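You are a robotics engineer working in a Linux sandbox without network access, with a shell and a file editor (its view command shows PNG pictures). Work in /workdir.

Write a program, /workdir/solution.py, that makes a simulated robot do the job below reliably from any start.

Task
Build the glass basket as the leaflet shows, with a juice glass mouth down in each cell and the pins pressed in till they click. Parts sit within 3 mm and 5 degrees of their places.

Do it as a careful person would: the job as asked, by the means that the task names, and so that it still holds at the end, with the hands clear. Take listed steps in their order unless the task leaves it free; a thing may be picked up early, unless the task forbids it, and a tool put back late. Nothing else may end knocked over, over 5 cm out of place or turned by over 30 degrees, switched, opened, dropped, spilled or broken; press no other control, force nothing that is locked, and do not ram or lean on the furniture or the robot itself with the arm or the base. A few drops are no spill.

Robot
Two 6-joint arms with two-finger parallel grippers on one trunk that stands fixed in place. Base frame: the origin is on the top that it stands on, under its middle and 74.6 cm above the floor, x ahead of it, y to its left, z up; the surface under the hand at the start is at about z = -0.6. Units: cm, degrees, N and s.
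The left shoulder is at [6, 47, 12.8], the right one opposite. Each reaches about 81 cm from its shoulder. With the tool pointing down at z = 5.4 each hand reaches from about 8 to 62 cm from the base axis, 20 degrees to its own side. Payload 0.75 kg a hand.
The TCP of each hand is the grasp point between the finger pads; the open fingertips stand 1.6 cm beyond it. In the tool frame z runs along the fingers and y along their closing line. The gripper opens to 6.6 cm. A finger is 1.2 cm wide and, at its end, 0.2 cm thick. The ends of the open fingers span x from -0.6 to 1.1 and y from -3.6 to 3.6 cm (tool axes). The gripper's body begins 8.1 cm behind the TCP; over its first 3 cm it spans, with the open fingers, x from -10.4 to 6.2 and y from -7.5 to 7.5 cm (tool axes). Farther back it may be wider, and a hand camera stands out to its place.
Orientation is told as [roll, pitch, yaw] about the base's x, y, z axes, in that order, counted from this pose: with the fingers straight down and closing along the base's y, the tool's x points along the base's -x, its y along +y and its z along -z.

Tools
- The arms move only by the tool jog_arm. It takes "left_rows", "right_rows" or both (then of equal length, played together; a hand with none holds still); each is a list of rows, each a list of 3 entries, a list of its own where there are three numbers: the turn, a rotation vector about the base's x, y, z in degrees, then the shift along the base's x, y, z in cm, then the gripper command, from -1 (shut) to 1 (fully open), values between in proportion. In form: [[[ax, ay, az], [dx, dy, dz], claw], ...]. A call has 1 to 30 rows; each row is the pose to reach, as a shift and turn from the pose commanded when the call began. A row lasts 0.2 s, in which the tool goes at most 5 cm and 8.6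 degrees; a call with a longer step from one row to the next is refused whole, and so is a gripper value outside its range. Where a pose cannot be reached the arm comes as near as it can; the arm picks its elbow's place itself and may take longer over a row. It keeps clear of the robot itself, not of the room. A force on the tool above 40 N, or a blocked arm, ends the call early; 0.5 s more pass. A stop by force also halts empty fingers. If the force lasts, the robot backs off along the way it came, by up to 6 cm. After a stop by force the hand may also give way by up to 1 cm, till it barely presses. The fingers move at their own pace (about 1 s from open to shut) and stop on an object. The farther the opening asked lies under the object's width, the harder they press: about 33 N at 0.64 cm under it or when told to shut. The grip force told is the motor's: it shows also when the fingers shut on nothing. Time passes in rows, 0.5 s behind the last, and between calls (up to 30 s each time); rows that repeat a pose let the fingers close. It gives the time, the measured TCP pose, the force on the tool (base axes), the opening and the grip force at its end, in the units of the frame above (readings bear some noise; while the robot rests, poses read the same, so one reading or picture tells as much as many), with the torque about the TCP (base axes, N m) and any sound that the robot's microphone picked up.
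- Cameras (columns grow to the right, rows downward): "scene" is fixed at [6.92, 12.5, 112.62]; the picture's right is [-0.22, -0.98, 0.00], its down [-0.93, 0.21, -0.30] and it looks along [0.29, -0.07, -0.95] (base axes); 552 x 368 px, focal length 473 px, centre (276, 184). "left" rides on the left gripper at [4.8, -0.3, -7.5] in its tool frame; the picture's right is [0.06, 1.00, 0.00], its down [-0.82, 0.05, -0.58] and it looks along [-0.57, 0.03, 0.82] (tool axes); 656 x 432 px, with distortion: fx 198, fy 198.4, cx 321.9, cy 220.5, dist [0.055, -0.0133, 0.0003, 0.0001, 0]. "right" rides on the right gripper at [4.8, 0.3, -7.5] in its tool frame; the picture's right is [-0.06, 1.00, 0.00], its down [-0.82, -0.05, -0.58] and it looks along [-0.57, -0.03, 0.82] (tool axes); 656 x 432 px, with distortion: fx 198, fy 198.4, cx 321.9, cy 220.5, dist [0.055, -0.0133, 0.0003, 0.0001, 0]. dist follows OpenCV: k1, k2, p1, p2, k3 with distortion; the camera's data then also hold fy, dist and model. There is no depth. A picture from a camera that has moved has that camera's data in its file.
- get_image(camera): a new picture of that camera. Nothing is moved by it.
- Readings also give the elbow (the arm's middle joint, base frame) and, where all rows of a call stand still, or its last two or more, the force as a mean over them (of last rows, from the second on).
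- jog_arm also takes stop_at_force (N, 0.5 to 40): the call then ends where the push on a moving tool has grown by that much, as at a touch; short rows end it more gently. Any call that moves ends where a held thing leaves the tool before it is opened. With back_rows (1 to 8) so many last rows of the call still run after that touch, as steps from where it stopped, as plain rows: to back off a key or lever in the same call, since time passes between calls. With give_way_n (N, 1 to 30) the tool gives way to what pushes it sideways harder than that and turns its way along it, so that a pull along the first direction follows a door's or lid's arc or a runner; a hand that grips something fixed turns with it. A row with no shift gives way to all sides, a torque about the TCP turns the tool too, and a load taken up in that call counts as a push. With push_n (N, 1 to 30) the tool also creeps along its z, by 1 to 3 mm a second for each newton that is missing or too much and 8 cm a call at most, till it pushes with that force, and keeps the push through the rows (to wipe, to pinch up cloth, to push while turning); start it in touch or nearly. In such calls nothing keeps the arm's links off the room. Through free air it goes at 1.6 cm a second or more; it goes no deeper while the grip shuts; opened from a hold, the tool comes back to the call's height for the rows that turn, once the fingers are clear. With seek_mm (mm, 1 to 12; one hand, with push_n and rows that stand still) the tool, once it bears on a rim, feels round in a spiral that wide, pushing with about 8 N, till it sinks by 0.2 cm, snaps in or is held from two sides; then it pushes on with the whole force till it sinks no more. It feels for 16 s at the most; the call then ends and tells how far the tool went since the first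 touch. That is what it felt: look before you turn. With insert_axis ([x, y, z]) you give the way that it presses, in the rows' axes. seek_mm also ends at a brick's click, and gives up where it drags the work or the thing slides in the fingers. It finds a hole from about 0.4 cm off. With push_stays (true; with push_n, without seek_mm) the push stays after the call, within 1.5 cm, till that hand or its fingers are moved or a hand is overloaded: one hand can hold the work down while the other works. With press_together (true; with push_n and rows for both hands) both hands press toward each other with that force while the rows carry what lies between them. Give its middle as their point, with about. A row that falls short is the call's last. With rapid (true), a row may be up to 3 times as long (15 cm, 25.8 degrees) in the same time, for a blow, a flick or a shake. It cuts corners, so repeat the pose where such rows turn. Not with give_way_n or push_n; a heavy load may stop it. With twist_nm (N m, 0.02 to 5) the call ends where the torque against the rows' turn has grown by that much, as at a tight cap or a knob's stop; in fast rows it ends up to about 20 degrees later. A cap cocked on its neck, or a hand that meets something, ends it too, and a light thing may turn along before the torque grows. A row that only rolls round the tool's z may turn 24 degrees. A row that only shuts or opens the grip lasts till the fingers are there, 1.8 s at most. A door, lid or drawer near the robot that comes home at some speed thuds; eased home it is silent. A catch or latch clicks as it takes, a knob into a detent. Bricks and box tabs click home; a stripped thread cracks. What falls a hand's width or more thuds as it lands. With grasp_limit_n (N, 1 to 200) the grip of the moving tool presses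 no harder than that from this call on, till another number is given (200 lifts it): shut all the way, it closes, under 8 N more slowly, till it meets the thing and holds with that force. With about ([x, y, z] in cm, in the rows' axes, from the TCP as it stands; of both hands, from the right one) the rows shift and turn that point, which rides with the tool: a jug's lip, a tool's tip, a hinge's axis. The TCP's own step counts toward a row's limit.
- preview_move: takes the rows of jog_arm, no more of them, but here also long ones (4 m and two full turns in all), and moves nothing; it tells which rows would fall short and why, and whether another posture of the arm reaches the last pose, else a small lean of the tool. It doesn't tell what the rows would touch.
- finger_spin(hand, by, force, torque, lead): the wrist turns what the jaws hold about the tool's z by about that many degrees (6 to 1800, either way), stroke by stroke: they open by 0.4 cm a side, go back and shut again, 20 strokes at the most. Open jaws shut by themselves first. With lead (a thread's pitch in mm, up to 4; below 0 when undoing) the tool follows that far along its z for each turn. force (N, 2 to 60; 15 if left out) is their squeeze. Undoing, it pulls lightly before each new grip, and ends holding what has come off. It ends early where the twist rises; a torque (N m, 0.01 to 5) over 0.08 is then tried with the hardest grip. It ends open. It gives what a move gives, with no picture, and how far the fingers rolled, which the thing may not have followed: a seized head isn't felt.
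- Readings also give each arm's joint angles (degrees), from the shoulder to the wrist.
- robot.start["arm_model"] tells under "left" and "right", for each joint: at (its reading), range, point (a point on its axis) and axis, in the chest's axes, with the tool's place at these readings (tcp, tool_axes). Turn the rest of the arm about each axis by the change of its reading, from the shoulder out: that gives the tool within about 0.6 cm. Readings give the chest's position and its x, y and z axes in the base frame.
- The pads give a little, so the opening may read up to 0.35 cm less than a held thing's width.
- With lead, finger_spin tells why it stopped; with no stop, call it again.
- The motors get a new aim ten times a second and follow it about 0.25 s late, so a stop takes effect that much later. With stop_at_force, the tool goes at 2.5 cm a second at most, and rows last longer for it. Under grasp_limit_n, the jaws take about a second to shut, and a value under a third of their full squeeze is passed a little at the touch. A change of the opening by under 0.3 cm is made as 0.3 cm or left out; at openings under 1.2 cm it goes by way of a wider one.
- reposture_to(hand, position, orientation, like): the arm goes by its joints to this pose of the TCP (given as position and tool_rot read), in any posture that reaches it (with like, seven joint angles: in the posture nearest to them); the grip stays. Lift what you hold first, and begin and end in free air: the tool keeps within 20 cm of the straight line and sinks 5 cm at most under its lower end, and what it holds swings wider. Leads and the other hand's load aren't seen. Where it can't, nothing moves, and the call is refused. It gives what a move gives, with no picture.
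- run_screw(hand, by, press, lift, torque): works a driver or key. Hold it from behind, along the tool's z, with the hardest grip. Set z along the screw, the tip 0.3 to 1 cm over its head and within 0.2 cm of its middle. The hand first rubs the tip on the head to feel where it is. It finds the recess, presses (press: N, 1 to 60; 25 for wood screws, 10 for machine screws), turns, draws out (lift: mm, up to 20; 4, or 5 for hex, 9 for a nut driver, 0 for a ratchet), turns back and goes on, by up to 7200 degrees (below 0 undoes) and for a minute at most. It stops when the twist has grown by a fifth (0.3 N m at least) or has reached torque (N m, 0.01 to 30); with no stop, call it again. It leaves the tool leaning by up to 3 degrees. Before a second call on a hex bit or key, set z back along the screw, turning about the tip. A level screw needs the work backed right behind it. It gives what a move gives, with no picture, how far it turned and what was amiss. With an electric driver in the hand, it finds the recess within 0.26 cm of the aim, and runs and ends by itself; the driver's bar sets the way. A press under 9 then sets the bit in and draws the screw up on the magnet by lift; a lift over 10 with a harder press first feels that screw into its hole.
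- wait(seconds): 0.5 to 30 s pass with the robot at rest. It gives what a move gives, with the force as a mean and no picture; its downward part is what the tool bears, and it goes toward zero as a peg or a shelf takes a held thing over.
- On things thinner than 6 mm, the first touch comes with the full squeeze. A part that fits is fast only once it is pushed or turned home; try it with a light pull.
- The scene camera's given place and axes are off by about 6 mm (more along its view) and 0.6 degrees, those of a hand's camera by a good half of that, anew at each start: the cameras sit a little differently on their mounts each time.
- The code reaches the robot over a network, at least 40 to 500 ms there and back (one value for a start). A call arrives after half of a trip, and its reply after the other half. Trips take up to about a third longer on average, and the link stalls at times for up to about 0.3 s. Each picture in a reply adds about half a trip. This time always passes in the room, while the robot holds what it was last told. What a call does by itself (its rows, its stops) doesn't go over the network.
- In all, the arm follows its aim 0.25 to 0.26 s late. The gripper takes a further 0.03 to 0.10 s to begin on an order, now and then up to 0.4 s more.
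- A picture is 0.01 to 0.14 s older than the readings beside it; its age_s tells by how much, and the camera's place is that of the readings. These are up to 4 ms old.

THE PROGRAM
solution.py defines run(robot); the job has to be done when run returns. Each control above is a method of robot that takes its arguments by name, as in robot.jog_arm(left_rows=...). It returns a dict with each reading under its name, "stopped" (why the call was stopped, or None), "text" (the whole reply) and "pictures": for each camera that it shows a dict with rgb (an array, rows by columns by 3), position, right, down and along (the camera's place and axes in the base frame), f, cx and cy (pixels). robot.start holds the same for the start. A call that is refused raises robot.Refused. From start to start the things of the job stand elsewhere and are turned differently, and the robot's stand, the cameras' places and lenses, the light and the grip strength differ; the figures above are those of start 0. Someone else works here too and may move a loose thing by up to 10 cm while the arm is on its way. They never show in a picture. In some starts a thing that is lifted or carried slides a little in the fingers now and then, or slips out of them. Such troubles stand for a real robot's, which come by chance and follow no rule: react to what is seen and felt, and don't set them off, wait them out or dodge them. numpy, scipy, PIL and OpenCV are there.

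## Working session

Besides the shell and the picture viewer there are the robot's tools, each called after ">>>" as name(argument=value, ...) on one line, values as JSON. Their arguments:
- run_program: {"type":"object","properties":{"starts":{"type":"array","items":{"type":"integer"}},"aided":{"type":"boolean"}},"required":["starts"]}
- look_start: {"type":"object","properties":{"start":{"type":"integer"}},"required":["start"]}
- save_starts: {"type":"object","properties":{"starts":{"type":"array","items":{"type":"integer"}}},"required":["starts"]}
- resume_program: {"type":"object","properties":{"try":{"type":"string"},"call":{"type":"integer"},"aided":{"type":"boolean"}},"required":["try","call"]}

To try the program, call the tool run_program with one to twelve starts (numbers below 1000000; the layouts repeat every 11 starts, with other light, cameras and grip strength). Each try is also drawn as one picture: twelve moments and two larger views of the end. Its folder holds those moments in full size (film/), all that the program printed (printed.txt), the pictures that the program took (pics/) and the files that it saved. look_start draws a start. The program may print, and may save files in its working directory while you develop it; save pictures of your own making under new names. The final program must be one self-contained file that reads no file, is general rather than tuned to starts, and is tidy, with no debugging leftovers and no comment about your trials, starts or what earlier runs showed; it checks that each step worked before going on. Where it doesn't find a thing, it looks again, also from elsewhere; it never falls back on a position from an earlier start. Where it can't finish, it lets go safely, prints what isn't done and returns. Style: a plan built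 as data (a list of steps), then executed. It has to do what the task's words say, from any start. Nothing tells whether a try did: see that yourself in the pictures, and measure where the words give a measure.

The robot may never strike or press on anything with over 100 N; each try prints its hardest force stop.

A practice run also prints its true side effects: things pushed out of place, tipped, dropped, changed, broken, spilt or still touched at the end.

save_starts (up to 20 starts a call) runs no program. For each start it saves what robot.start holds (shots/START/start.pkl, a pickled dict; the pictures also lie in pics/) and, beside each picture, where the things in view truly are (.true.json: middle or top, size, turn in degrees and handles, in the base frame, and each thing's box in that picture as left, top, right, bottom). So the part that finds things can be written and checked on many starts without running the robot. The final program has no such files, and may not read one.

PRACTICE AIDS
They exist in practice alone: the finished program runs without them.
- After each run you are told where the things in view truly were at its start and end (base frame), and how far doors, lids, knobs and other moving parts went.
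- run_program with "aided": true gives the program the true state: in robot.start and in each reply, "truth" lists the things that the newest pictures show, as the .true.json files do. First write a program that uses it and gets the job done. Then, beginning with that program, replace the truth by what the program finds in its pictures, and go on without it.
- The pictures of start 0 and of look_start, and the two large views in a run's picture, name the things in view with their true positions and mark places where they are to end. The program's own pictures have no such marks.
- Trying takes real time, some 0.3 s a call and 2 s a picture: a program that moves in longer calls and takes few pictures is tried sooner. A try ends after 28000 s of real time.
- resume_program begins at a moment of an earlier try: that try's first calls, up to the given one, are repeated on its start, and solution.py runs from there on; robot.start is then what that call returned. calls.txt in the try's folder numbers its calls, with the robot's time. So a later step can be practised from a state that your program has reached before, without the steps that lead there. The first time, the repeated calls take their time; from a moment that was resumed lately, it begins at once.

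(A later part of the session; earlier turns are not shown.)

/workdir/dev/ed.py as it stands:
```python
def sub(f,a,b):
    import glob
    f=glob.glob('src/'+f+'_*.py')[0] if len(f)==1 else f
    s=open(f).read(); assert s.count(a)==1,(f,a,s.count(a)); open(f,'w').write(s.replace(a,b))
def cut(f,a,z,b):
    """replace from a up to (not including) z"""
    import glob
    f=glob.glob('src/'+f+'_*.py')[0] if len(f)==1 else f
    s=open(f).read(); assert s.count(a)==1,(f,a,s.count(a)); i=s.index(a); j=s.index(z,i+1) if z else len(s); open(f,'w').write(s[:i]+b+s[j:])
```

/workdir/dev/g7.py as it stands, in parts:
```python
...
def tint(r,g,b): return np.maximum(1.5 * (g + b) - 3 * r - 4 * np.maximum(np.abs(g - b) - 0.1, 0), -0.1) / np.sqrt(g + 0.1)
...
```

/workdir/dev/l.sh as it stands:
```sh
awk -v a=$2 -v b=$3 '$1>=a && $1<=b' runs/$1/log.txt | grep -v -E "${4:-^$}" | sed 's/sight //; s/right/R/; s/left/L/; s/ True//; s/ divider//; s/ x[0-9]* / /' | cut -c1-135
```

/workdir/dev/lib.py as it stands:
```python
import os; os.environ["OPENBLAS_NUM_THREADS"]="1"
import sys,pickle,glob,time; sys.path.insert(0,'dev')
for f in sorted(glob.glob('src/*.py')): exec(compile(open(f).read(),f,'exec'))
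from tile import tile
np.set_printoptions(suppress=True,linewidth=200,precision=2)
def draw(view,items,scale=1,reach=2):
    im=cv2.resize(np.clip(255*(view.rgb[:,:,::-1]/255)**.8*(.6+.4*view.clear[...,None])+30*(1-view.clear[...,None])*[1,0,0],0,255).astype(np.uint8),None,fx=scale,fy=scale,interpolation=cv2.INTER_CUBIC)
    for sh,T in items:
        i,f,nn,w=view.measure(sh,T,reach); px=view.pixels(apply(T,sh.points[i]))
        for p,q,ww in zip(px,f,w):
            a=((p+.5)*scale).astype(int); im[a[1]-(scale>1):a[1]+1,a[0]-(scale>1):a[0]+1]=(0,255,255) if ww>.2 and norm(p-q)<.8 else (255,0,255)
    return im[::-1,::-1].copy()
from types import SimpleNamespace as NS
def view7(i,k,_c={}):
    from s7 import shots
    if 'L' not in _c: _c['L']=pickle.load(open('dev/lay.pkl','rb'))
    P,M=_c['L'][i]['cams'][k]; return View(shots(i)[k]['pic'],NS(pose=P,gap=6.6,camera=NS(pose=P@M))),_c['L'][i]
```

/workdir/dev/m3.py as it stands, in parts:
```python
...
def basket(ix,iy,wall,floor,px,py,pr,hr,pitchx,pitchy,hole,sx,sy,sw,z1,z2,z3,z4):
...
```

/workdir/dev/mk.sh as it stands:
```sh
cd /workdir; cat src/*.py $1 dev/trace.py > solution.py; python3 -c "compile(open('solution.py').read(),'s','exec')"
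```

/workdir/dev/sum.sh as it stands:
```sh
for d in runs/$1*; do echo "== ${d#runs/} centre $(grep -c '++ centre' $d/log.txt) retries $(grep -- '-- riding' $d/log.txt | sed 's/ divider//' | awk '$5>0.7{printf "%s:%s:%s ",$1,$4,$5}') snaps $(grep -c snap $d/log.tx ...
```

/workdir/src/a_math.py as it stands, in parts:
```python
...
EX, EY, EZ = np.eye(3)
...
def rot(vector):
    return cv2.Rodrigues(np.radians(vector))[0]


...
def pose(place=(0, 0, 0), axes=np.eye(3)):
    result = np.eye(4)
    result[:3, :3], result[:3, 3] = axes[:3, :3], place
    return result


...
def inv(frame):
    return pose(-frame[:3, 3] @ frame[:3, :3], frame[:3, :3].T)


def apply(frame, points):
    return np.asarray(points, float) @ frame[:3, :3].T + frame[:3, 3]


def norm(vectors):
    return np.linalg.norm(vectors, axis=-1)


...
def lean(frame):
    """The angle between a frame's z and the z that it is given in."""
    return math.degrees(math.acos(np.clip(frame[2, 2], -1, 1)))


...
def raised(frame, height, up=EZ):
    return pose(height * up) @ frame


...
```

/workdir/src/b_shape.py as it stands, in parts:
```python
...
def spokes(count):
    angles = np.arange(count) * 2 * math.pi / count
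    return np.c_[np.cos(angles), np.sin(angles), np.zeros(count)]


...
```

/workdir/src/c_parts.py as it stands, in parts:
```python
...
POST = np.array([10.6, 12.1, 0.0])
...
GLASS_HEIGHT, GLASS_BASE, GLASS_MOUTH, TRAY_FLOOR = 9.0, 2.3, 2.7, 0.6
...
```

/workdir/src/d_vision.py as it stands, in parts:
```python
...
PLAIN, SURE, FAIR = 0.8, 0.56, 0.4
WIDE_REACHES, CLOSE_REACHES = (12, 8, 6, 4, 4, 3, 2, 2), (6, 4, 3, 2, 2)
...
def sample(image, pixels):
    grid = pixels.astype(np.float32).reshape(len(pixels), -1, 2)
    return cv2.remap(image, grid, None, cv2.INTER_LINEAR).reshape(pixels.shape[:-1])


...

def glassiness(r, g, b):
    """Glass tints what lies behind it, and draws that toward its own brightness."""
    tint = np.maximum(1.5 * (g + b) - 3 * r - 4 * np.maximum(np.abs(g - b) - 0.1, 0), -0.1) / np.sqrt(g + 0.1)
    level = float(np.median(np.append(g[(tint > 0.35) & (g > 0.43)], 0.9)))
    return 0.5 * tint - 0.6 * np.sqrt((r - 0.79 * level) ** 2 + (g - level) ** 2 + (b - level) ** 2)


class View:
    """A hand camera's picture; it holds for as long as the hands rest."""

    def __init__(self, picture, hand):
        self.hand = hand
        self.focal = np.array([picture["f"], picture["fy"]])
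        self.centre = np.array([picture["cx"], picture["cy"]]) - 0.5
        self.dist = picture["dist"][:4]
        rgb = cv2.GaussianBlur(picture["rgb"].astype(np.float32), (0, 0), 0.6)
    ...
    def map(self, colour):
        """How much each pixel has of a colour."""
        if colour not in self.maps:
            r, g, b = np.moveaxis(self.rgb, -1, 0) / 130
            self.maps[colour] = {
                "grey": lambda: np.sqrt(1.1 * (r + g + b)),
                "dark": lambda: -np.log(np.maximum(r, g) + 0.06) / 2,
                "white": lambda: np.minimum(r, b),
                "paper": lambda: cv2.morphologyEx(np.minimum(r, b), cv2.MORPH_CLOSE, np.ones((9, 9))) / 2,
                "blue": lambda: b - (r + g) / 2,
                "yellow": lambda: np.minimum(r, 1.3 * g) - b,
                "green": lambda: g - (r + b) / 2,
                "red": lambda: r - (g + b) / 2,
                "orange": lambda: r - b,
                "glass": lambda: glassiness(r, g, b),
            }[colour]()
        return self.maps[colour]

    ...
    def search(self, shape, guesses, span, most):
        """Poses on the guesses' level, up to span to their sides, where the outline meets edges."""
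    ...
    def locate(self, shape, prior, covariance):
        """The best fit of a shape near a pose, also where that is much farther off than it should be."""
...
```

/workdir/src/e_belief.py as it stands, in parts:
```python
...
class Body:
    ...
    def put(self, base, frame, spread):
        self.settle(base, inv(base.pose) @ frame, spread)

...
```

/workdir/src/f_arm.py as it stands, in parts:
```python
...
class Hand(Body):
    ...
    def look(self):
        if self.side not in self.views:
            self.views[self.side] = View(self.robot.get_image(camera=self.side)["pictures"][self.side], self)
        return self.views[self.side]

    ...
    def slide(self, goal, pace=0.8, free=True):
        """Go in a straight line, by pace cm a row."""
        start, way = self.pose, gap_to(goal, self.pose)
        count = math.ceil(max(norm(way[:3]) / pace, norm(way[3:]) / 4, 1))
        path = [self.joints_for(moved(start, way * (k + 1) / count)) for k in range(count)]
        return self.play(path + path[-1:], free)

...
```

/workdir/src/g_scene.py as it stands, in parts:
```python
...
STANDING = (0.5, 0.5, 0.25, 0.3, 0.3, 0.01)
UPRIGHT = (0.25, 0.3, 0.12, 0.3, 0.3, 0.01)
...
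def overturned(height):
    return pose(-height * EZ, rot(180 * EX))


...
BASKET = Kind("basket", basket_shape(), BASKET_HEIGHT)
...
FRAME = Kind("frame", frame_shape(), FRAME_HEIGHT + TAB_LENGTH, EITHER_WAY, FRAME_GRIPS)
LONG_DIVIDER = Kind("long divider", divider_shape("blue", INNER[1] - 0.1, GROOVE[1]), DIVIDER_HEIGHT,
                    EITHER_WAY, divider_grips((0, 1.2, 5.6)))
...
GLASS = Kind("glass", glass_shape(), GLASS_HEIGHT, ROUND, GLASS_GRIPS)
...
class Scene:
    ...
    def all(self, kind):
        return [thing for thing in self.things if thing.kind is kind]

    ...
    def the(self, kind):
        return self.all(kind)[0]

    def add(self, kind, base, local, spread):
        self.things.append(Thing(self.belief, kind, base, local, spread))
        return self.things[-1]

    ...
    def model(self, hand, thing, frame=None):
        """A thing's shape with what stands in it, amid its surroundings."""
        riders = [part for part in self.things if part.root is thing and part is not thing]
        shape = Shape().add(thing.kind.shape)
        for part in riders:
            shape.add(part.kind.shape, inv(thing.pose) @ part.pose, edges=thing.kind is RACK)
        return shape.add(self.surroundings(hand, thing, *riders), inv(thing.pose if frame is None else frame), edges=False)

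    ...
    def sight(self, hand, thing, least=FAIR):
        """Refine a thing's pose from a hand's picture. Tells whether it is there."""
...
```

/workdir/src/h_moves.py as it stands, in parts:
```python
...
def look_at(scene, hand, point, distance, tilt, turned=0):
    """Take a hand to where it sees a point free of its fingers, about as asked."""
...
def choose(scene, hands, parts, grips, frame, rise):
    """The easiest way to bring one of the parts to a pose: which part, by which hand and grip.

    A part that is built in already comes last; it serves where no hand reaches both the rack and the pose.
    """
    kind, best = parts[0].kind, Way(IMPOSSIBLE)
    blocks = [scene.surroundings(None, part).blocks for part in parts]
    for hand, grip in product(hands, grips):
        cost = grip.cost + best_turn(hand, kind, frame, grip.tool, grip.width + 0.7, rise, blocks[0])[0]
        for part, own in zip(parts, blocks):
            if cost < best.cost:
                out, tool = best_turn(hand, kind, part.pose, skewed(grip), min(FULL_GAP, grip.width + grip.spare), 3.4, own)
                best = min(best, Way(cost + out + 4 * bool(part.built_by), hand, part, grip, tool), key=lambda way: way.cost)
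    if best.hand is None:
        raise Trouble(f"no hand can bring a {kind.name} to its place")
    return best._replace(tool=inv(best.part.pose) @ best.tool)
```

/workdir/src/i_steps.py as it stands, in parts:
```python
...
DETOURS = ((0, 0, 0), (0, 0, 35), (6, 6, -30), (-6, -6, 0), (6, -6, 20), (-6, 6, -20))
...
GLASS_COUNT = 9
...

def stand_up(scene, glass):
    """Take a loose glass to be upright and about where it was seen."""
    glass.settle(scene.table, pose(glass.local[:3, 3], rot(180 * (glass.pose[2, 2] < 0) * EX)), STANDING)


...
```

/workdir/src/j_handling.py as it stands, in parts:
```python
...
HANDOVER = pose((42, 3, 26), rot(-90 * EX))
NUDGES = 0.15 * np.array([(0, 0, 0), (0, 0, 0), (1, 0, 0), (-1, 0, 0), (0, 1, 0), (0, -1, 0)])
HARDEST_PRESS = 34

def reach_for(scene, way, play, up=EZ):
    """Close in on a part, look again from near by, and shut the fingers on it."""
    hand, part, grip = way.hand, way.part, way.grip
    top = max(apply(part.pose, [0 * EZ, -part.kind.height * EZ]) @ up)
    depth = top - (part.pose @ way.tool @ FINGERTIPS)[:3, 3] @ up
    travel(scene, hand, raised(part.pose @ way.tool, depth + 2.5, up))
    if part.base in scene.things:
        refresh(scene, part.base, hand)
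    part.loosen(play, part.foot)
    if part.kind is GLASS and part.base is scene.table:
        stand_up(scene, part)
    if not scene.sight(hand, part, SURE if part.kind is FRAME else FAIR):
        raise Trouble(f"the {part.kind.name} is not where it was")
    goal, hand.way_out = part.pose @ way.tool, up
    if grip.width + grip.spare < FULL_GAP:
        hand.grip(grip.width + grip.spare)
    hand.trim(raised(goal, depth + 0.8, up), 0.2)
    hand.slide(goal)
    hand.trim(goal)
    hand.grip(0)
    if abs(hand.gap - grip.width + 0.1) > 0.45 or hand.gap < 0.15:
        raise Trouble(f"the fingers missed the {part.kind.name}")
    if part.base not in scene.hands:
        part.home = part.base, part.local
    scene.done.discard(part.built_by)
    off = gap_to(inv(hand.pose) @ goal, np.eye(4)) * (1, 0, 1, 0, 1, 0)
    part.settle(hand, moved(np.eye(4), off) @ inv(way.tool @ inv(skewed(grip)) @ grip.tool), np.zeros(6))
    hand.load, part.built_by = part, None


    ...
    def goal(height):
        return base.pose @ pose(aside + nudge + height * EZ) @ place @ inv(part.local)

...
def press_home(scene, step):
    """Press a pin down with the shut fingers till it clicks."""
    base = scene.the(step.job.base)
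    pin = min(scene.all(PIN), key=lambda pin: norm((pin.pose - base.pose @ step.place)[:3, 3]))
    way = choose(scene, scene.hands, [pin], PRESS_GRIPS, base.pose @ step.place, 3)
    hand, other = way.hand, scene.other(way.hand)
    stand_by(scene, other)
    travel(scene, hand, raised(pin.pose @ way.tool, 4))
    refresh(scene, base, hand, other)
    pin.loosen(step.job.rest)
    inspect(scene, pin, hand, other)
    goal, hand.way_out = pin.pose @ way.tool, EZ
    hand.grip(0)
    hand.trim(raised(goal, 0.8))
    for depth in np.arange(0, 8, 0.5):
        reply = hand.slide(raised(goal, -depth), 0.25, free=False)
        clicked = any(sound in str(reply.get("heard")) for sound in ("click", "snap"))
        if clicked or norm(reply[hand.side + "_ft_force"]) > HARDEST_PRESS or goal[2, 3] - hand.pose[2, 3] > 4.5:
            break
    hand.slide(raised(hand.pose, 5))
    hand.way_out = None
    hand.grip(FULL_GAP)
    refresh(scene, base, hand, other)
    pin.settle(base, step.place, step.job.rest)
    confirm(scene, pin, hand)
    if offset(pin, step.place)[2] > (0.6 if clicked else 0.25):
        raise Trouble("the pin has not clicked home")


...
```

```bash
cd /workdir && cat > dev/p.sh <<'E'
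sh dev/l.sh $1 $2 $3 'frame|travel|grip' | sed 's/[][]//g' | awk '{ if ($2=="slide") {printf "%s %s at %.2f %.2f z %.2f (cmd %s) rot %s %s F %s %s %s\n",$1,$3,$8,$9,$6+$10,$6,$11,$12,$15,$16,$17} else print }' | cut -c1-100
E
sh dev/p.sh 014_start12 758 778 | head -30; sh dev/p.sh 014_start17 706 723 | head -30
```

```text
760 L pic760 pin 0.58 n35 -.05 -.03 .06 -.87 .37 -0 at 42.3 19 15.4
760 R pic759 pin 0.71 n52 .01 -.01 -.04 -.09 -.05 -0 at 42.3 19 15.3
762 L at -0.08 -0.03 z 17.78 (cmd 17.7) rot -.1 -.07 F 1.5 -.8 2.6
763 L at 0.05 -0.10 z 16.95 (cmd 16.9) rot -.54 -.36 F 1.7 -1.2 3.5
764 L at 0.08 -0.11 z 16.91 (cmd 16.4) rot -.75 -.83 F .1 -1.2 7.8
765 L at 0.10 -0.01 z 16.34 (cmd 15.9) rot -.61 -.81 F -3.3 1.1 7.6
766 L at 0.17 -0.15 z 16.25 (cmd 15.4) rot -1.12 -1.18 F 3.9 -2.2 16.5
767 L at 0.21 -0.20 z 16.21 (cmd 14.9) rot -1.54 -1.62 F .7 -.4 16.2
768 L at 0.20 -0.25 z 15.89 (cmd 14.4) rot -1.78 -1.94 F .4 -.5 18.4
769 L at 0.21 -0.17 z 15.58 (cmd 13.9) rot -1.67 -2.14 F .7 0 20.5
770 L at 0.15 -0.22 z 15.09 (cmd 13.4) rot -1.81 -2.16 F 1.8 -.5 20.2
771 L at 0.19 -0.22 z 14.70 (cmd 12.9) rot -1.95 -2.19 F -.2 .6 20.8
772 L at 0.20 -0.21 z 14.70 (cmd 12.4) rot -2.13 -2.44 F -5 3.9 24.3
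773 L at 0.31 -0.27 z 14.73 (cmd 11.9) rot -2.55 -2.87 F -1.6 2.7 31.5
774 L at 0.37 -0.31 z 14.71 (cmd 11.4) rot -2.89 -3.36 F -3.2 2.1 39.1
775 L at -0.07 -0.01 z 19.70 (cmd 19.7) rot -.13 -.03 F .6 .3 -3.8
778 L pic778 pin 0.72 n29 -.05 -0 .99 .1 -.01 0 at 42.4 18.9 12.9
778 R pic777 pin 0.75 n34 .03 -.02 -.09 .14 -.05 0 at 42.4 18.9 12.9
778 ++ placed pin -.02 -.02 .9 .22 -.1 0
778 ?? TROUBLE the pin has not clicked home
778 >> Trouble with 'press home the rear L pin': the pin has not clicked home
707 L pic707 pin 0.54 n31 -.02 -0 .23 .42 .16 0 at 18.7 13.7 15.6
707 R pic706 pin 0.84 n51 .03 -.05 -.17 .22 .51 0 at 18.7 13.7 15.5
709 L at -0.06 0.21 z 17.88 (cmd 17.9) rot .09 .1 F -.5 -.3 2.9
710 L at 0.07 0.03 z 17.77 (cmd 17.9) rot .13 0 F -1.2 3.8 -1.9
711 L at 0.03 0.09 z 17.23 (cmd 17.1) rot .14 -0 F .4 -.3 3.5
712 L at 0.07 -0.00 z 16.94 (cmd 16.6) rot -.36 -.11 F 1.3 -.9 7.2
713 L at 0.08 -0.02 z 16.58 (cmd 16.1) rot -.59 -.1 F -.5 -1.5 10.8
714 L at 0.12 -0.13 z 16.49 (cmd 15.6) rot -1.42 -.45 F 1.3 -1.8 18
715 L at 0.10 -0.18 z 16.39 (cmd 15.1) rot -1.78 -.61 F .1 1 24.6
716 L at 0.06 -0.08 z 15.72 (cmd 14.6) rot -1.63 -.45 F -1.3 .4 17.8
717 L at 0.04 -0.11 z 15.22 (cmd 14.1) rot -1.53 -.42 F -.5 .9 18.2
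718 L at 0.03 -0.09 z 14.97 (cmd 13.6) rot -1.71 -.5 F .3 2.3 25.8
719 L at 0.02 -0.08 z 14.97 (cmd 13.1) rot -1.96 -.71 F -2.3 6.8 34
720 L at -0.03 -0.06 z 20.04 (cmd 19.9) rot -.02 .04 F .6 -1.4 -4.2
723 L pic723 pin 0.63 n29 -.02 -.03 1.1 .51 .15 0 at 18.6 13.5 13.2
723 R pic722 pin 0.79 n34 .01 -.03 -.13 .2 -.07 0 at 18.6 13.5 13.1
723 ++ placed pin -.01 -.06 .97 .71 -0 0
723 ?? TROUBLE the pin has not clicked home
723 >> Trouble with 'press home the front L pin': the pin has not clicked home
```

```bash
cd /workdir && cat dev/ed.py
cat > /tmp/e1.py <<'E'
import sys; sys.path.insert(0,'dev'); from ed import *
cut('d','def glassiness','class View','''def tint(r, g, b):
    return np.maximum(1.5 * (g + b) - 3 * r - 4 * np.maximum(np.abs(g - b) - 0.1, 0), -0.1) / np.sqrt(g + 0.1)


def glassiness(r, g, b):
    """Glass tints what lies behind it, and draws that toward its own brightness."""
    tinted = tint(r, g, b)
    level = float(np.median(np.append(g[(tinted > 0.35) & (g > 0.43)], 0.9)))
    return 0.85 * tinted - 0.55 * np.sqrt((r - 0.79 * level) ** 2 + (g - level) ** 2 + (b - level) ** 2)


''')
sub('d','''                "glass": lambda''','''                "tint": lambda: tint(r, g, b),
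                "glass": lambda''')
cut('i','def stand_up',None,'''def tinted(view, frame):
    """Whether a picture has the tint of glass all through a glass at that pose."""
    pixels = view.pixels(apply(frame, np.vstack([1.5 * spokes(8) - depth * EZ for depth in (1, 4.5, 8)])))
    return np.mean((sample(view.map("tint"), pixels) > 0.18) | (sample(view.clear, pixels) < 1)) > 0.7


def stances(scene, place):
    """The poses of a glass that stands there, mouth down and mouth up."""
    level = scene.table.pose @ pose((*place[:2], TRAY_FLOOR + GLASS_HEIGHT))
    return level, level @ overturned(GLASS_HEIGHT)


def check_glass(scene, hand, glass):
    """Measure a loose glass anew, either way up, and forget it if it is plainly gone. Tells whether it was seen."""
    view = hand.look()
    fits = [view.locate(scene.model(hand, glass, frame), frame, np.diag(STANDING) ** 2)
            for frame in stances(scene, glass.pose[:3, 3])]
    best = max(fits, key=lambda fit: fit.score)
    if min(fit.count for fit in fits) < 40:
        return False
    if best.score < 0.5 or not tinted(view, best.pose):
        scene.things.remove(glass)
        return False
    glass.put(scene.table, best.pose, UPRIGHT)
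    return True


def spot_glasses(scene, hand, middle):
    """Add the glasses that stand round a point, either way up, and are not known yet."""
    view = hand.look()
    fits = [view.fit(GLASS.shape, guess, np.diag(STANDING) ** 2, np.zeros(6), CLOSE_REACHES)
            for stance in stances(scene, middle) for guess in view.search(GLASS.shape, [stance], 18, 20)]
    for fit in sorted(fits, key=lambda fit: -fit.score):
        free = all(norm((fit.pose - glass.pose)[:2, 3]) > 4.4 for glass in scene.all(GLASS))
        outside = (np.abs(inv(scene.the(BASKET).pose) @ fit.pose)[:2, 3] > POST[:2]).any()
        seen = fit.score > SURE and fit.count > 45 and tinted(view, fit.pose)
        if free and outside and seen and len(scene.all(GLASS)) < GLASS_COUNT:
            scene.add(GLASS, scene.table, inv(scene.table.pose) @ fit.pose, UPRIGHT)


def find_glasses(scene):
    """Account for all the glasses that are not in the basket."""
    hand = scene.right
    unseen = [glass for glass in scene.all(GLASS) if glass.base is scene.table]
    beside = apply(scene.the(BASKET).pose, (-3, -29, 0))
    middle = np.mean([glass.pose[:3, 3] for glass in unseen] + [beside], 0) * (1, 1, 0) + (-4, 0, 6)
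    for x, y, turn in DETOURS:
        look_at(scene, hand, middle + (x, y, 0), 31, 0, turn - 10)
        unseen = [glass for glass in unseen if not check_glass(scene, hand, glass) and glass in scene.things]
        if len(scene.all(GLASS)) < GLASS_COUNT:
            spot_glasses(scene, hand, middle + (x + 4, y, 0))
        if len(scene.all(GLASS)) == GLASS_COUNT and not unseen:
            break
''')
sub('j','''    if part.kind is GLASS and part.base is scene.table:
        stand_up(scene, part)
    if not scene.sight(hand, part, SURE if part.kind is FRAME else FAIR):
        raise''','''    expected = part.pose
    if part.kind is GLASS and part.base is scene.table:
        seen = check_glass(scene, hand, part)
    else:
        seen = scene.sight(hand, part, SURE if part.kind is FRAME else FAIR)
    if not seen or lean(inv(expected) @ part.pose) > 30:
        raise''')
sub('j','''NUDGES = 0.15 * np.array([(0, 0, 0), (0, 0, 0), (1, 0, 0), (-1, 0, 0), (0, 1, 0), (0, -1, 0)])
HARDEST_PRESS = 34''','''NUDGES = [0.11 * math.sqrt(k) * rot(137.5 * k * EZ) @ EX for k in range(12)]  # a widening spiral
HARDEST_PRESS = 33''')
sub('j','''    for depth in np.arange(0, 8, 0.5):
        reply = hand.slide(raised(goal, -depth), 0.25, free=False)
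        clicked = any(sound in str(reply.get("heard")) for sound in ("click", "snap"))
        if clicked or norm(reply[hand.side + "_ft_force"]) > HARDEST_PRESS or goal[2, 3] - hand.pose[2, 3] > 4.5:
            break
''','''    depth, force, clicked = 0, 0, False
    while not clicked and force < HARDEST_PRESS and depth < 8 and goal[2, 3] - hand.pose[2, 3] < 4.5:
        reply = hand.slide(raised(goal, -depth), 0.25, free=False)
        clicked = any(sound in str(reply.get("heard")) for sound in ("click", "snap"))
        force = norm(reply[hand.side + "_ft_force"])
        depth += 0.5 if force < 22 else 0.25
''')
sub('j','''> (0.6 if clicked else 0.25):''','''> (0.7 if clicked else 0.45):''')
sub('h','''    A part that is built in already comes last; it serves where no hand reaches both the rack and the pose.
''','''    A part that is built in already comes last; it serves where no hand reaches both the rack and the pose.
    The right hand had better watch a long divider than hold it, since the left one's lookout sees that edge on.
''')
sub('h','''blocks[0])[0]
''','''blocks[0])[0]
        cost += 4 * (kind is LONG_DIVIDER and hand is scene.right)
''')
E
python3 /tmp/e1.py && cat dev/t8.py && python3 dev/t8.py 0 0 2>&1 | cut -c1-220 | tail -14
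```

```text
def sub(f,a,b):
    import glob
    f=glob.glob('src/'+f+'_*.py')[0] if len(f)==1 else f
    s=open(f).read(); assert s.count(a)==1,(f,a,s.count(a)); open(f,'w').write(s.replace(a,b))
def cut(f,a,z,b):
    """replace from a up to (not including) z"""
    import glob
    f=glob.glob('src/'+f+'_*.py')[0] if len(f)==1 else f
    s=open(f).read(); assert s.count(a)==1,(f,a,s.count(a)); i=s.index(a); j=s.index(z,i+1) if z else len(s); open(f,'w').write(s[:i]+b+s[j:])
from lib import *
L=pickle.load(open('dev/lay.pkl','rb'))
def mkscene(i):
    st=pickle.load(open(f'shots/{i}/start.pkl','rb')); sc=Scene(NS(start=st)); sc.table.rest=L[i]['table']
    for k,n in ((BASKET,'b'),(RACK,'r'),(FRAME,'f')): sc.the(k).put(sc.table,L[i]['T'][n],SEATED)
    sc.the(LEAFLET).settle(sc.table,sc.the(RACK).local@flat(1,35.7,0),SEATED)
    return sc
if __name__=='__main__':
  for i in range(11):
    sc=mkscene(i); B=sc.the(BASKET); B.rest=pose((*map(float,sys.argv[1:3]),0))@B.rest; print(i,end=' ')
    for n in range(40):
        st=next((s for s in PLAN if s.job and s.label not in sc.done),None)
        if not st: break
        sc.done.add(st.label); j=st.job; P=st.place; b=sc.the(j.base)
        if j.kind is GLASS:
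            h=sc.left if P[1,3]>1 else sc.right; bl=sc.surroundings(None).blocks
            c,t=min((g.cost+best_turn(h,GLASS,B.pose@P,g.tool,5.5,11,bl)[0],180-lean(g.tool)) for g in GLASS.grips)
            if c>1.5: print(f'| gl {c:.1f} t{t:.0f}',end=' ')
            sc.add(GLASS,B,P,SEATED); continue
        try:
            if st.action is press_home: w=choose(sc,sc.hands,[min(sc.all(PIN),key=lambda p:norm((p.local-P)[:3,3]))],PRESS_GRIPS,b.pose@P,3)
            else: w=choose(sc,sc.hands,sc.all(PIN) if j.kind is PIN else sc.loose(j.kind),j.kind.grips,raised(b.pose@P,j.drop),j.stops[0]-j.drop); sc.done.discard(w.part.built_by)
        except Trouble: print('| XXX',j.kind.name,end=''); continue
        tip=w.grip.tool@FINGERTIPS
        if w.cost-4*(st.action is press_home)>1.5: print(f'| {j.kind.name[:2]}{"*"*bool(w.part.built_by)} {w.cost:.1f}{w.hand.side[0]} t{180-lean(tip):.0f}',end=' ')
        w.part.settle(b,raised(P,j.stops[-1]),SEATED); w.part.built_by=st.label
    print()
0 | sh 2.2r t38 
1 | sh 3.6l t38 | pi 2.3r t67 
2 | lo 2.7l t38 | sh 1.6r t46 
3 | sh 2.2r t38 
4 | sh 5.2r t46 | pi 2.5r t67 
5 | sh 2.2r t38 
6 | sh 3.9l t38 
7 | sh 4.3l t46 | sh 1.9r t38 
8 
9 | sh 1.6l t38 | sh 2.0r t38 | pi 1.7r t60 
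10 | sh 3.6r t38 
```

```bash
cd /workdir && sh dev/mk.sh && python3 -c "import solution" && rm -f log.txt
```

```text
(no output)
```

>>> run_program(starts=[13,14,16,18,19,20,21,22])

```text
start 13: the program ran to its end; ended at 1294 s after 840 calls; force stops 1, the hardest at 40 N; side effects: none; picture: runs/015_start13/film.png
truly, at the start (base frame, cm): 
truly, at the end (base frame, cm): glass basket middle [33.1, -2.5, 2.6], turned -99.0 degrees; long divider middle [36.8, -3.1, 2.5], turned -100.0 degrees; short divider middle [34.0, 1.3, 2.5], turned 171.0 degrees; long divider middle [30.2, -2.1, 2.5], turned -99.0 degrees; short divider middle [32.9, -6.3, 2.5], turned 171.0 degrees; juice glass middle [41.4, 3.9, 4.3], turned -67.0 degrees; juice glass middle [34.6, 4.9, 4.3], turned -98.0 degrees; juice glass middle [28.3, 6.0, 4.3], turned -129.0 degrees; juice glass middle [40.2, -3.8, 4.3], turned 65.0 degrees; juice glass middle [33.6, -2.5, 4.3], turned 125.0 degrees; juice glass middle [25.7, -8.9, 4.3], turned 110.0 degrees; juice glass middle [26.9, -1.5, 4.3], turned 95.0 degrees; juice glass middle [32.3, -10.2, 4.3], turned 109.0 degrees; juice glass middle [38.9, -11.0, 4.3], turned 110.0 degrees; basket extender middle [33.5, -2.6, 7.8], turned -99.0 degrees; basket tag middle [21.7, -0.8, 3.6], turned -99.0 degrees
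built 25 / 25 troubles 2 123 the short divider does not sit right

start 14: the program ran to its end; ended at 1296 s after 917 calls; force stops 0; side effects: none; picture: runs/015_start14/film.png
truly, at the start (base frame, cm): 
truly, at the end (base frame, cm): glass basket middle [27.8, 7.8, 3.0], turned -92.0 degrees; long divider middle [31.6, 7.7, 2.9], turned -92.0 degrees; short divider middle [28.4, 11.7, 2.9], turned -2.0 degrees; long divider middle [24.9, 7.9, 2.9], turned -93.0 degrees; short divider middle [28.0, 4.0, 2.9], turned -3.0 degrees; juice glass middle [35.2, 15.1, 4.7], turned -47.0 degrees; juice glass middle [28.7, 15.4, 4.7], turned -91.0 degrees; juice glass middle [21.7, 15.6, 4.7], turned -78.0 degrees; juice glass middle [35.0, 7.5, 4.7], turned 147.0 degrees; juice glass middle [28.0, 0.3, 4.7], turned 118.0 degrees; juice glass middle [21.3, 0.5, 4.7], turned 87.0 degrees; juice glass middle [21.7, 8.1, 4.7], turned 88.0 degrees; juice glass middle [34.6, -0.1, 4.7], turned 87.0 degrees; juice glass middle [28.1, 7.7, 4.7], turned 117.0 degrees; basket extender middle [28.2, 7.8, 8.2], turned -93.0 degrees; basket tag middle [16.4, 8.2, 4.0], turned -92.0 degrees
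built 25 / 25 troubles 0

start 16: the program ran to its end; ended at 1216 s after 804 calls; force stops 1, the hardest at 40 N; side effects: none; picture: runs/015_start16/film.png
truly, at the start (base frame, cm): 
truly, at the end (base frame, cm): glass basket middle [29.2, -1.5, 2.9], turned -91.0 degrees; long divider middle [32.8, -1.6, 2.8], turned -91.0 degrees; short divider middle [29.6, 2.3, 2.8], turned 179.0 degrees; long divider middle [26.2, -1.4, 2.8], turned -91.0 degrees; short divider middle [29.4, -5.4, 2.8], turned -2.0 degrees; juice glass middle [36.6, 5.8, 4.6], turned -81.0 degrees; juice glass middle [29.7, 6.1, 4.6], turned -111.0 degrees; juice glass middle [23.2, 6.1, 4.6], turned -112.0 degrees; juice glass middle [23.0, -1.3, 4.6], turned 92.0 degrees; juice glass middle [36.2, -9.3, 4.6], turned 92.0 degrees; juice glass middle [22.8, -8.8, 4.6], turned 122.0 degrees; juice glass middle [29.6, -9.0, 4.6], turned 106.0 degrees; juice glass middle [29.6, -1.7, 4.6], turned 126.0 degrees; juice glass middle [36.3, -1.7, 4.6], turned 121.0 degrees; basket extender middle [29.6, -1.5, 8.1], turned -91.0 degrees; basket tag middle [17.8, -1.2, 3.9], turned -91.0 degrees
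built 25 / 25 troubles 2 421 stopped in row 5 (right hand): the held thing left the tool; the commanded pose is now

start 18: the program ran to its end; ended at 1247 s after 797 calls; force stops 0; side effects: none; picture: runs/015_start18/film.png
truly, at the start (base frame, cm): 
truly, at the end (base frame, cm): glass basket middle [32.6, 5.2, 2.7], turned -103.0 degrees; long divider middle [36.2, 4.3, 2.6], turned -103.0 degrees; short divider middle [33.8, 8.9, 2.6], turned -13.0 degrees; long divider middle [29.6, 5.8, 2.6], turned -103.0 degrees; short divider middle [32.1, 1.3, 2.6], turned 167.0 degrees; juice glass middle [34.8, 12.6, 4.4], turned -91.0 degrees; juice glass middle [41.2, 10.9, 4.4], turned -74.0 degrees; juice glass middle [28.4, 14.1, 4.4], turned -105.0 degrees; juice glass middle [37.7, -3.7, 4.4], turned 65.0 degrees; juice glass middle [33.0, 5.2, 4.4], turned 109.0 degrees; juice glass middle [24.8, -0.7, 4.4], turned 95.0 degrees; juice glass middle [39.5, 3.8, 4.4], turned 80.0 degrees; juice glass middle [26.6, 6.7, 4.4], turned 95.0 degrees; juice glass middle [31.2, -2.1, 4.4], turned 130.0 degrees; basket extender middle [32.9, 5.1, 7.9], turned -103.0 degrees; basket tag middle [21.5, 7.6, 3.7], turned -103.0 degrees
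built 25 / 25 troubles 1 686 the pin has not clicked home

start 19: the program ran to its end; ended at 1560 s after 854 calls; force stops 0; side effects: none; picture: runs/015_start19/film.png
truly, at the start (base frame, cm): 
truly, at the end (base frame, cm): glass basket middle [28.3, 5.5, 3.1], turned -90.0 degrees; long divider middle [32.0, 5.5, 3.0], turned -90.0 degrees; short divider middle [28.7, 9.3, 3.0], turned 0.0 degrees; long divider middle [25.3, 5.5, 3.0], turned -90.0 degrees; short divider middle [28.6, 1.7, 3.0], turned 0.0 degrees; juice glass middle [35.4, 13.3, 4.8], turned -63.0 degrees; juice glass middle [28.7, 13.0, 4.8], turned -104.0 degrees; juice glass middle [22.0, 12.9, 4.8], turned -106.0 degrees; juice glass middle [22.2, 5.4, 4.8], turned 92.0 degrees; juice glass middle [22.1, -2.0, 4.8], turned 113.0 degrees; juice glass middle [35.4, -2.0, 4.8], turned 107.0 degrees; juice glass middle [35.3, 5.8, 4.8], turned 92.0 degrees; juice glass middle [28.8, 5.6, 4.8], turned 122.0 degrees; juice glass middle [28.8, -2.0, 4.8], turned 136.0 degrees; basket extender middle [28.7, 5.5, 8.3], turned -90.0 degrees; basket tag middle [16.8, 5.4, 4.1], turned -90.0 degrees
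built 25 / 25 troubles 2 780 the pin has not clicked home

start 20: the program ran to its end; ended at 1437 s after 871 calls; force stops 0; side effects: none; picture: runs/015_start20/film.png
truly, at the start (base frame, cm): 
truly, at the end (base frame, cm): glass basket middle [33.2, 6.3, 3.0], turned -99.0 degrees; long divider middle [36.9, 5.7, 2.9], turned -99.0 degrees; short divider middle [34.1, 10.0, 2.9], turned -9.0 degrees; long divider middle [30.2, 6.7, 2.9], turned -98.0 degrees; short divider middle [32.9, 2.5, 2.9], turned 171.0 degrees; juice glass middle [41.3, 12.7, 4.7], turned -47.0 degrees; juice glass middle [34.7, 13.9, 4.7], turned -78.0 degrees; juice glass middle [27.9, 14.7, 4.7], turned -71.0 degrees; juice glass middle [40.2, 5.2, 4.7], turned 139.0 degrees; juice glass middle [32.5, -1.1, 4.7], turned 106.0 degrees; juice glass middle [25.8, -0.2, 4.7], turned 81.0 degrees; juice glass middle [33.7, 6.3, 4.7], turned 106.0 degrees; juice glass middle [39.2, -2.2, 4.7], turned 77.0 degrees; juice glass middle [27.0, 7.2, 4.7], turned 91.0 degrees; basket extender middle [33.6, 6.2, 8.2], turned -99.0 degrees; basket tag middle [21.8, 7.9, 4.0], turned -99.0 degrees
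built 25 / 25 troubles 3 782 the pin has not clicked home

start 21: the program ran to its end; ended at 1335 s after 797 calls; force stops 0; side effects: none; picture: runs/015_start21/film.png
truly, at the start (base frame, cm): 
truly, at the end (base frame, cm): glass basket middle [33.7, 3.6, 2.9], turned -88.0 degrees; long divider middle [37.4, 3.7, 2.8], turned -88.0 degrees; short divider middle [34.0, 7.4, 2.8], turned 2.0 degrees; long divider middle [30.7, 3.5, 2.8], turned -88.0 degrees; short divider middle [34.1, -0.3, 2.8], turned 2.0 degrees; juice glass middle [40.5, 11.5, 4.6], turned -54.0 degrees; juice glass middle [33.8, 11.1, 4.6], turned -100.0 degrees; juice glass middle [27.1, 11.0, 4.6], turned -101.0 degrees; juice glass middle [27.5, 3.4, 4.6], turned 90.0 degrees; juice glass middle [27.7, -4.1, 4.6], turned 91.0 degrees; juice glass middle [34.4, -3.8, 4.6], turned 119.0 degrees; juice glass middle [40.8, 3.8, 4.6], turned 89.0 degrees; juice glass middle [34.2, 3.8, 4.6], turned 119.0 degrees; juice glass middle [41.1, -3.6, 4.6], turned 104.0 degrees; basket extender middle [34.1, 3.6, 8.1], turned 92.0 degrees; basket tag middle [22.3, 3.2, 3.9], turned -88.0 degrees
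built 25 / 25 troubles 1 700 the pin has not clicked home

start 22: the program ran to its end; ended at 1244 s after 847 calls; force stops 0; side effects: none; picture: runs/015_start22/film.png
truly, at the start (base frame, cm): 
truly, at the end (base frame, cm): glass basket middle [31.7, -0.5, 3.1], turned -95.0 degrees; long divider middle [35.5, -0.8, 3.0], turned -95.0 degrees; short divider middle [32.5, 3.4, 3.0], turned 175.0 degrees; long divider middle [28.8, -0.2, 3.0], turned -95.0 degrees; short divider middle [31.7, -4.4, 3.0], turned 175.0 degrees; juice glass middle [39.4, 6.5, 4.8], turned -84.0 degrees; juice glass middle [32.8, 7.1, 4.8], turned -98.0 degrees; juice glass middle [26.2, 7.6, 4.8], turned -129.0 degrees; juice glass middle [38.8, -0.9, 4.8], turned 74.0 degrees; juice glass middle [25.5, 0.0, 4.8], turned 89.0 degrees; juice glass middle [32.2, -0.3, 4.8], turned 133.0 degrees; juice glass middle [25.0, -7.4, 4.8], turned 103.0 degrees; juice glass middle [31.6, -8.1, 4.8], turned 119.0 degrees; juice glass middle [38.1, -8.7, 4.8], turned 103.0 degrees; basket extender middle [32.1, -0.5, 8.3], turned -95.0 degrees; basket tag middle [20.4, 0.5, 4.1], turned -95.0 degrees
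built 25 / 25 troubles 1 763 the pin has not clicked home
```

```bash
cd /workdir && cp -r src bak/src_015 && sh dev/sum.sh 015 | head -50
```

```text
== 015_start13 centre 1 retries  snaps 4
62 stopped in row 3 (left hand): the force on the tool passed its limit at 40 N (the readings are fr
123 the short divider does not sit right
== 015_start14 centre 1 retries 607:pin:2.52 619:pin:2.39 631:pin:2.61 642:pin:2.58 654:pin:2.55 666:pin:2.53 680:pin:2.5 692:pin:2.31 703:pin:2.47 716:pin:2.46 731:pin:2.39 746:pin:0.86  snaps 4
== 015_start16 centre 2 retries  snaps 4
94 stopped in row 9 (right hand): the force on the tool passed its limit at 40 N (the readings are f
421 stopped in row 5 (right hand): the held thing left the tool
== 015_start18 centre 0 retries 108:short:0.85 631:pin:2.14 645:pin:2.3  snaps 4
686 the pin has not clicked home
== 015_start19 centre 1 retries 142:short:2.13 597:pin:2.25 634:pin:2.53 677:pin:2.47  snaps 4
512 the glass is not where it was
780 the pin has not clicked home
== 015_start20 centre 4 retries  snaps 4
265 stopped in row 5 (right hand): the held thing left the tool
758 the pin has not clicked home
782 the pin has not clicked home
== 015_start21 centre 1 retries  snaps 4
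700 the pin has not clicked home
== 015_start22 centre 4 retries  snaps 4
763 the pin has not clicked home
```

View /workdir/runs/015_start20/film.png

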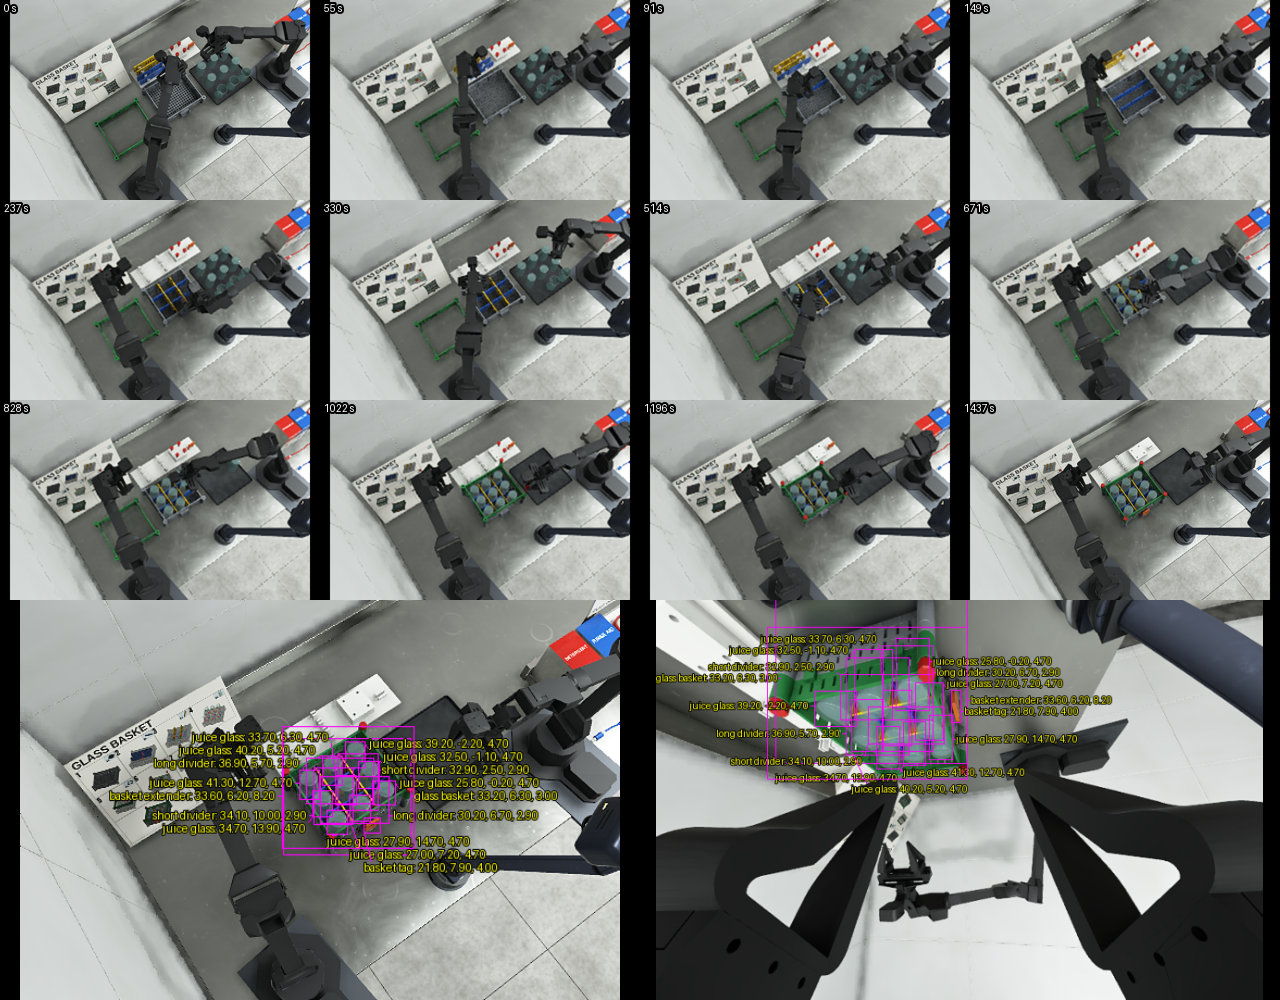

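```bash
cd /workdir && sh dev/l.sh 015_start14 585 612 | head -40; sh dev/l.sh 015_start14 612 760 | grep -E "choose|riding|placed"; python3 dev/show.py 015_start14 3 3 607:250,190,400,340 606:250,230,400,380 666:250,190,400,340
```

```text
585 grip R 6.6 6.59 0.2 moved [.07 -.04 .42 .29 -.5 -.43]
586 L pic586 frame 0.87 n661 [-0 -0 -0 0 0 -0] at [27.9 7.7 10.5]
587 R pic587 frame 0.74 n346 [-.04 .02 .03 -.02 -.03 .06] at [27.9 7.7 10.5]
587 R pic587 pin 0.72 n42 [-.01 -.02 .17 .14 -.27 0] at [38 -4.83 15.2]
587 L pic586 pin 0.88 n52 [.01 .01 -.03 .2 -.09 0] at [38 -4.82 15.2]
587 ++ placed pin [0 -0 .14 .36 -.35 -0]
587 == choose pin 0.0 R tip [.34 0 -1.39] tilt 25 skew 0 from [53.8 -10.1 7.08]
588 travel R [53.8 -10.1 11.2] off [.2 -.31 .04 -.04 -.34 -.42] q [37 35 64 2 55 -6]
589 R pic589 rack 0.60 n142 [.11 0 .1 .09 .78 -0] at [48 5.27 -.57]
589 R pic589 pin 0.68 n38 [.1 -.03 .09 .78 .21 -.02] at [54.2 -10.1 7.18]
590 grip R 3.56 3.6 0.0 moved [-.07 -.03 -.36 -.27 .31 -0]
591 slide R [54.2 -10.1 9.59] off [-.07 .04 .14 .24 -.24 -.26] F [0 .7 3.2] gap 3.6
592 slide R [54.2 -10.1 7.4] off [-.18 .03 -.09 -.15 .13 .3] F [.1 .7 2.3] gap 3.6
593 slide R [54.2 -10.1 7.4] off [.11 .12 .13 .18 -.09 .04] F [-3 -2.3 1.3] gap 3.6
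594 slide R [54.2 -10.1 7.4] off [-.01 .03 -.15 .05 .2 -.12] F [8.4 5.6 -1.9] gap 3.6
595 grip R 0 1.92 31.0 moved [-.01 -.08 -.03 -0 .14 .14]
596 slide R [54.2 -10.2 11.4] off [.03 -.13 .11 -.06 .43 .17] F [1.9 1.3 -3.8] gap 1.9
597 travel R [16.8 -3.95 19.9] off [-.15 .1 0 -.19 .06 -.05] q [77 1 98 -2 56 4]
598 L pic598 frame 0.86 n661 [0 0 -0 .01 0 -.01] at [28 7.73 10.5]
599 R pic599 frame 0.77 n404 [.02 .06 -.01 -.03 -.17 .06] at [28 7.74 10.5]
599 R pic599 pin 0.83 n42 [.01 -.1 .01 1.78 .43 .36] at [16.7 -3.95 19.8]
599 L pic598 pin False 0.00 n0 [0 0 0 0 0 0] at [16.7 -3.95 19.8]
600 slide R [16.8 -3.83 18.4] off [-.06 .02 -.09 -.1 .2 .06] F [-.3 -.7 1.5] gap 1.9
601 L pic601 frame 0.86 n661 [-0 -0 -0 0 -0 -0] at [28 7.74 10.5]
602 R pic602 frame 0.77 n381 [.04 -.02 .01 -.03 -.03 -.08] at [28 7.74 10.5]
602 R pic602 pin 0.88 n43 [-.03 -.05 .15 -5.22 1.91 -.13] at [16.7 -3.92 18.4]
602 L pic601 pin False 0.00 n0 [0 0 0 0 0 0] at [16.7 -3.92 18.4]
603 slide R [16.9 -3.76 17.7] off [-.01 -.01 .07 -.44 .08 -.07] F [.8 5.8 1.1] gap 1.9
604 slide R [16.9 -3.76 16.9] off [.06 .22 .53 .98 -.42 -.02] F [.6 .9 11.2] gap 1.9
605 slide R [16.9 -3.77 16.2] off [.06 .32 1.25 2.04 -.73 -.12] F [.3 -.2 12.5] gap 1.9
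606 L pic606 frame 0.85 n661 [.01 .02 -0 0 -0 -.02] at [28 7.76 10.5]
607 R pic607 frame 0.77 n394 [.02 .03 -.01 -.03 -.07 .01] at [28 7.77 10.5]
607 R pic607 pin 0.91 n43 [.04 .12 -.08 .93 -1.17 -.18] at [16.9 -3.48 17.4]
607 L pic606 pin False 0.00 n0 [0 0 0 0 0 0] at [16.9 -3.48 17.4]
607 -- riding pin 2.52 [.07 .39 2.46 3.01 -1.83 -.25]
608 slide R [16.9 -3.46 19.8] off [-.04 .05 .11 .28 -.1 -.1] F [.9 .6 -3.2] gap 1.9
609 L pic609 frame 0.85 n661 [-0 -0 -0 0 0 -0] at [28 7.77 10.5]
610 R pic610 frame 0.78 n440 [-.05 .02 .03 .06 .04 .06] at [28 7.77 10.5]
610 R pic610 pin 0.90 n43 [.02 .02 -.02 1.04 -.25 .12] at [17 -3.41 19.9]
610 L pic609 pin False 0.00 n0 [0 0 0 0 0 0] at [17 -3.41 19.9]
619 -- riding pin 2.39 [.04 .38 2.34 -2.82 .47 .3]
631 -- riding pin 2.61 [-.02 .08 2.6 -.84 .02 .2]
642 -- riding pin 2.58 [.1 .37 2.57 -.2 .31 .16]
654 -- riding pin 2.55 [-.11 .22 2.54 -.57 .17 .39]
666 -- riding pin 2.53 [.04 .14 2.52 -.18 .46 1.46]
680 -- riding pin 2.5 [-.11 .44 2.49 .51 .31 1.16]
692 -- riding pin 2.31 [.01 .35 2.29 1.1 -.69 .8]
703 -- riding pin 2.47 [.11 .09 2.45 -1.2 -.15 1.19]
716 -- riding pin 2.46 [-.37 .25 2.42 -2.07 .98 1.55]
731 -- riding pin 2.39 [.16 -.29 2.36 1.05 -.85 -.58]
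746 -- riding pin 0.86 [-.01 .2 .78 3.82 -2.04 .24]
751 ++ placed pin [-.29 .06 .36 .65 -1.71 0]
751 == choose pin 1.6 R tip [.69 0 -1.06] tilt 60 skew 0 from [53.8 -15.1 7.18]
```

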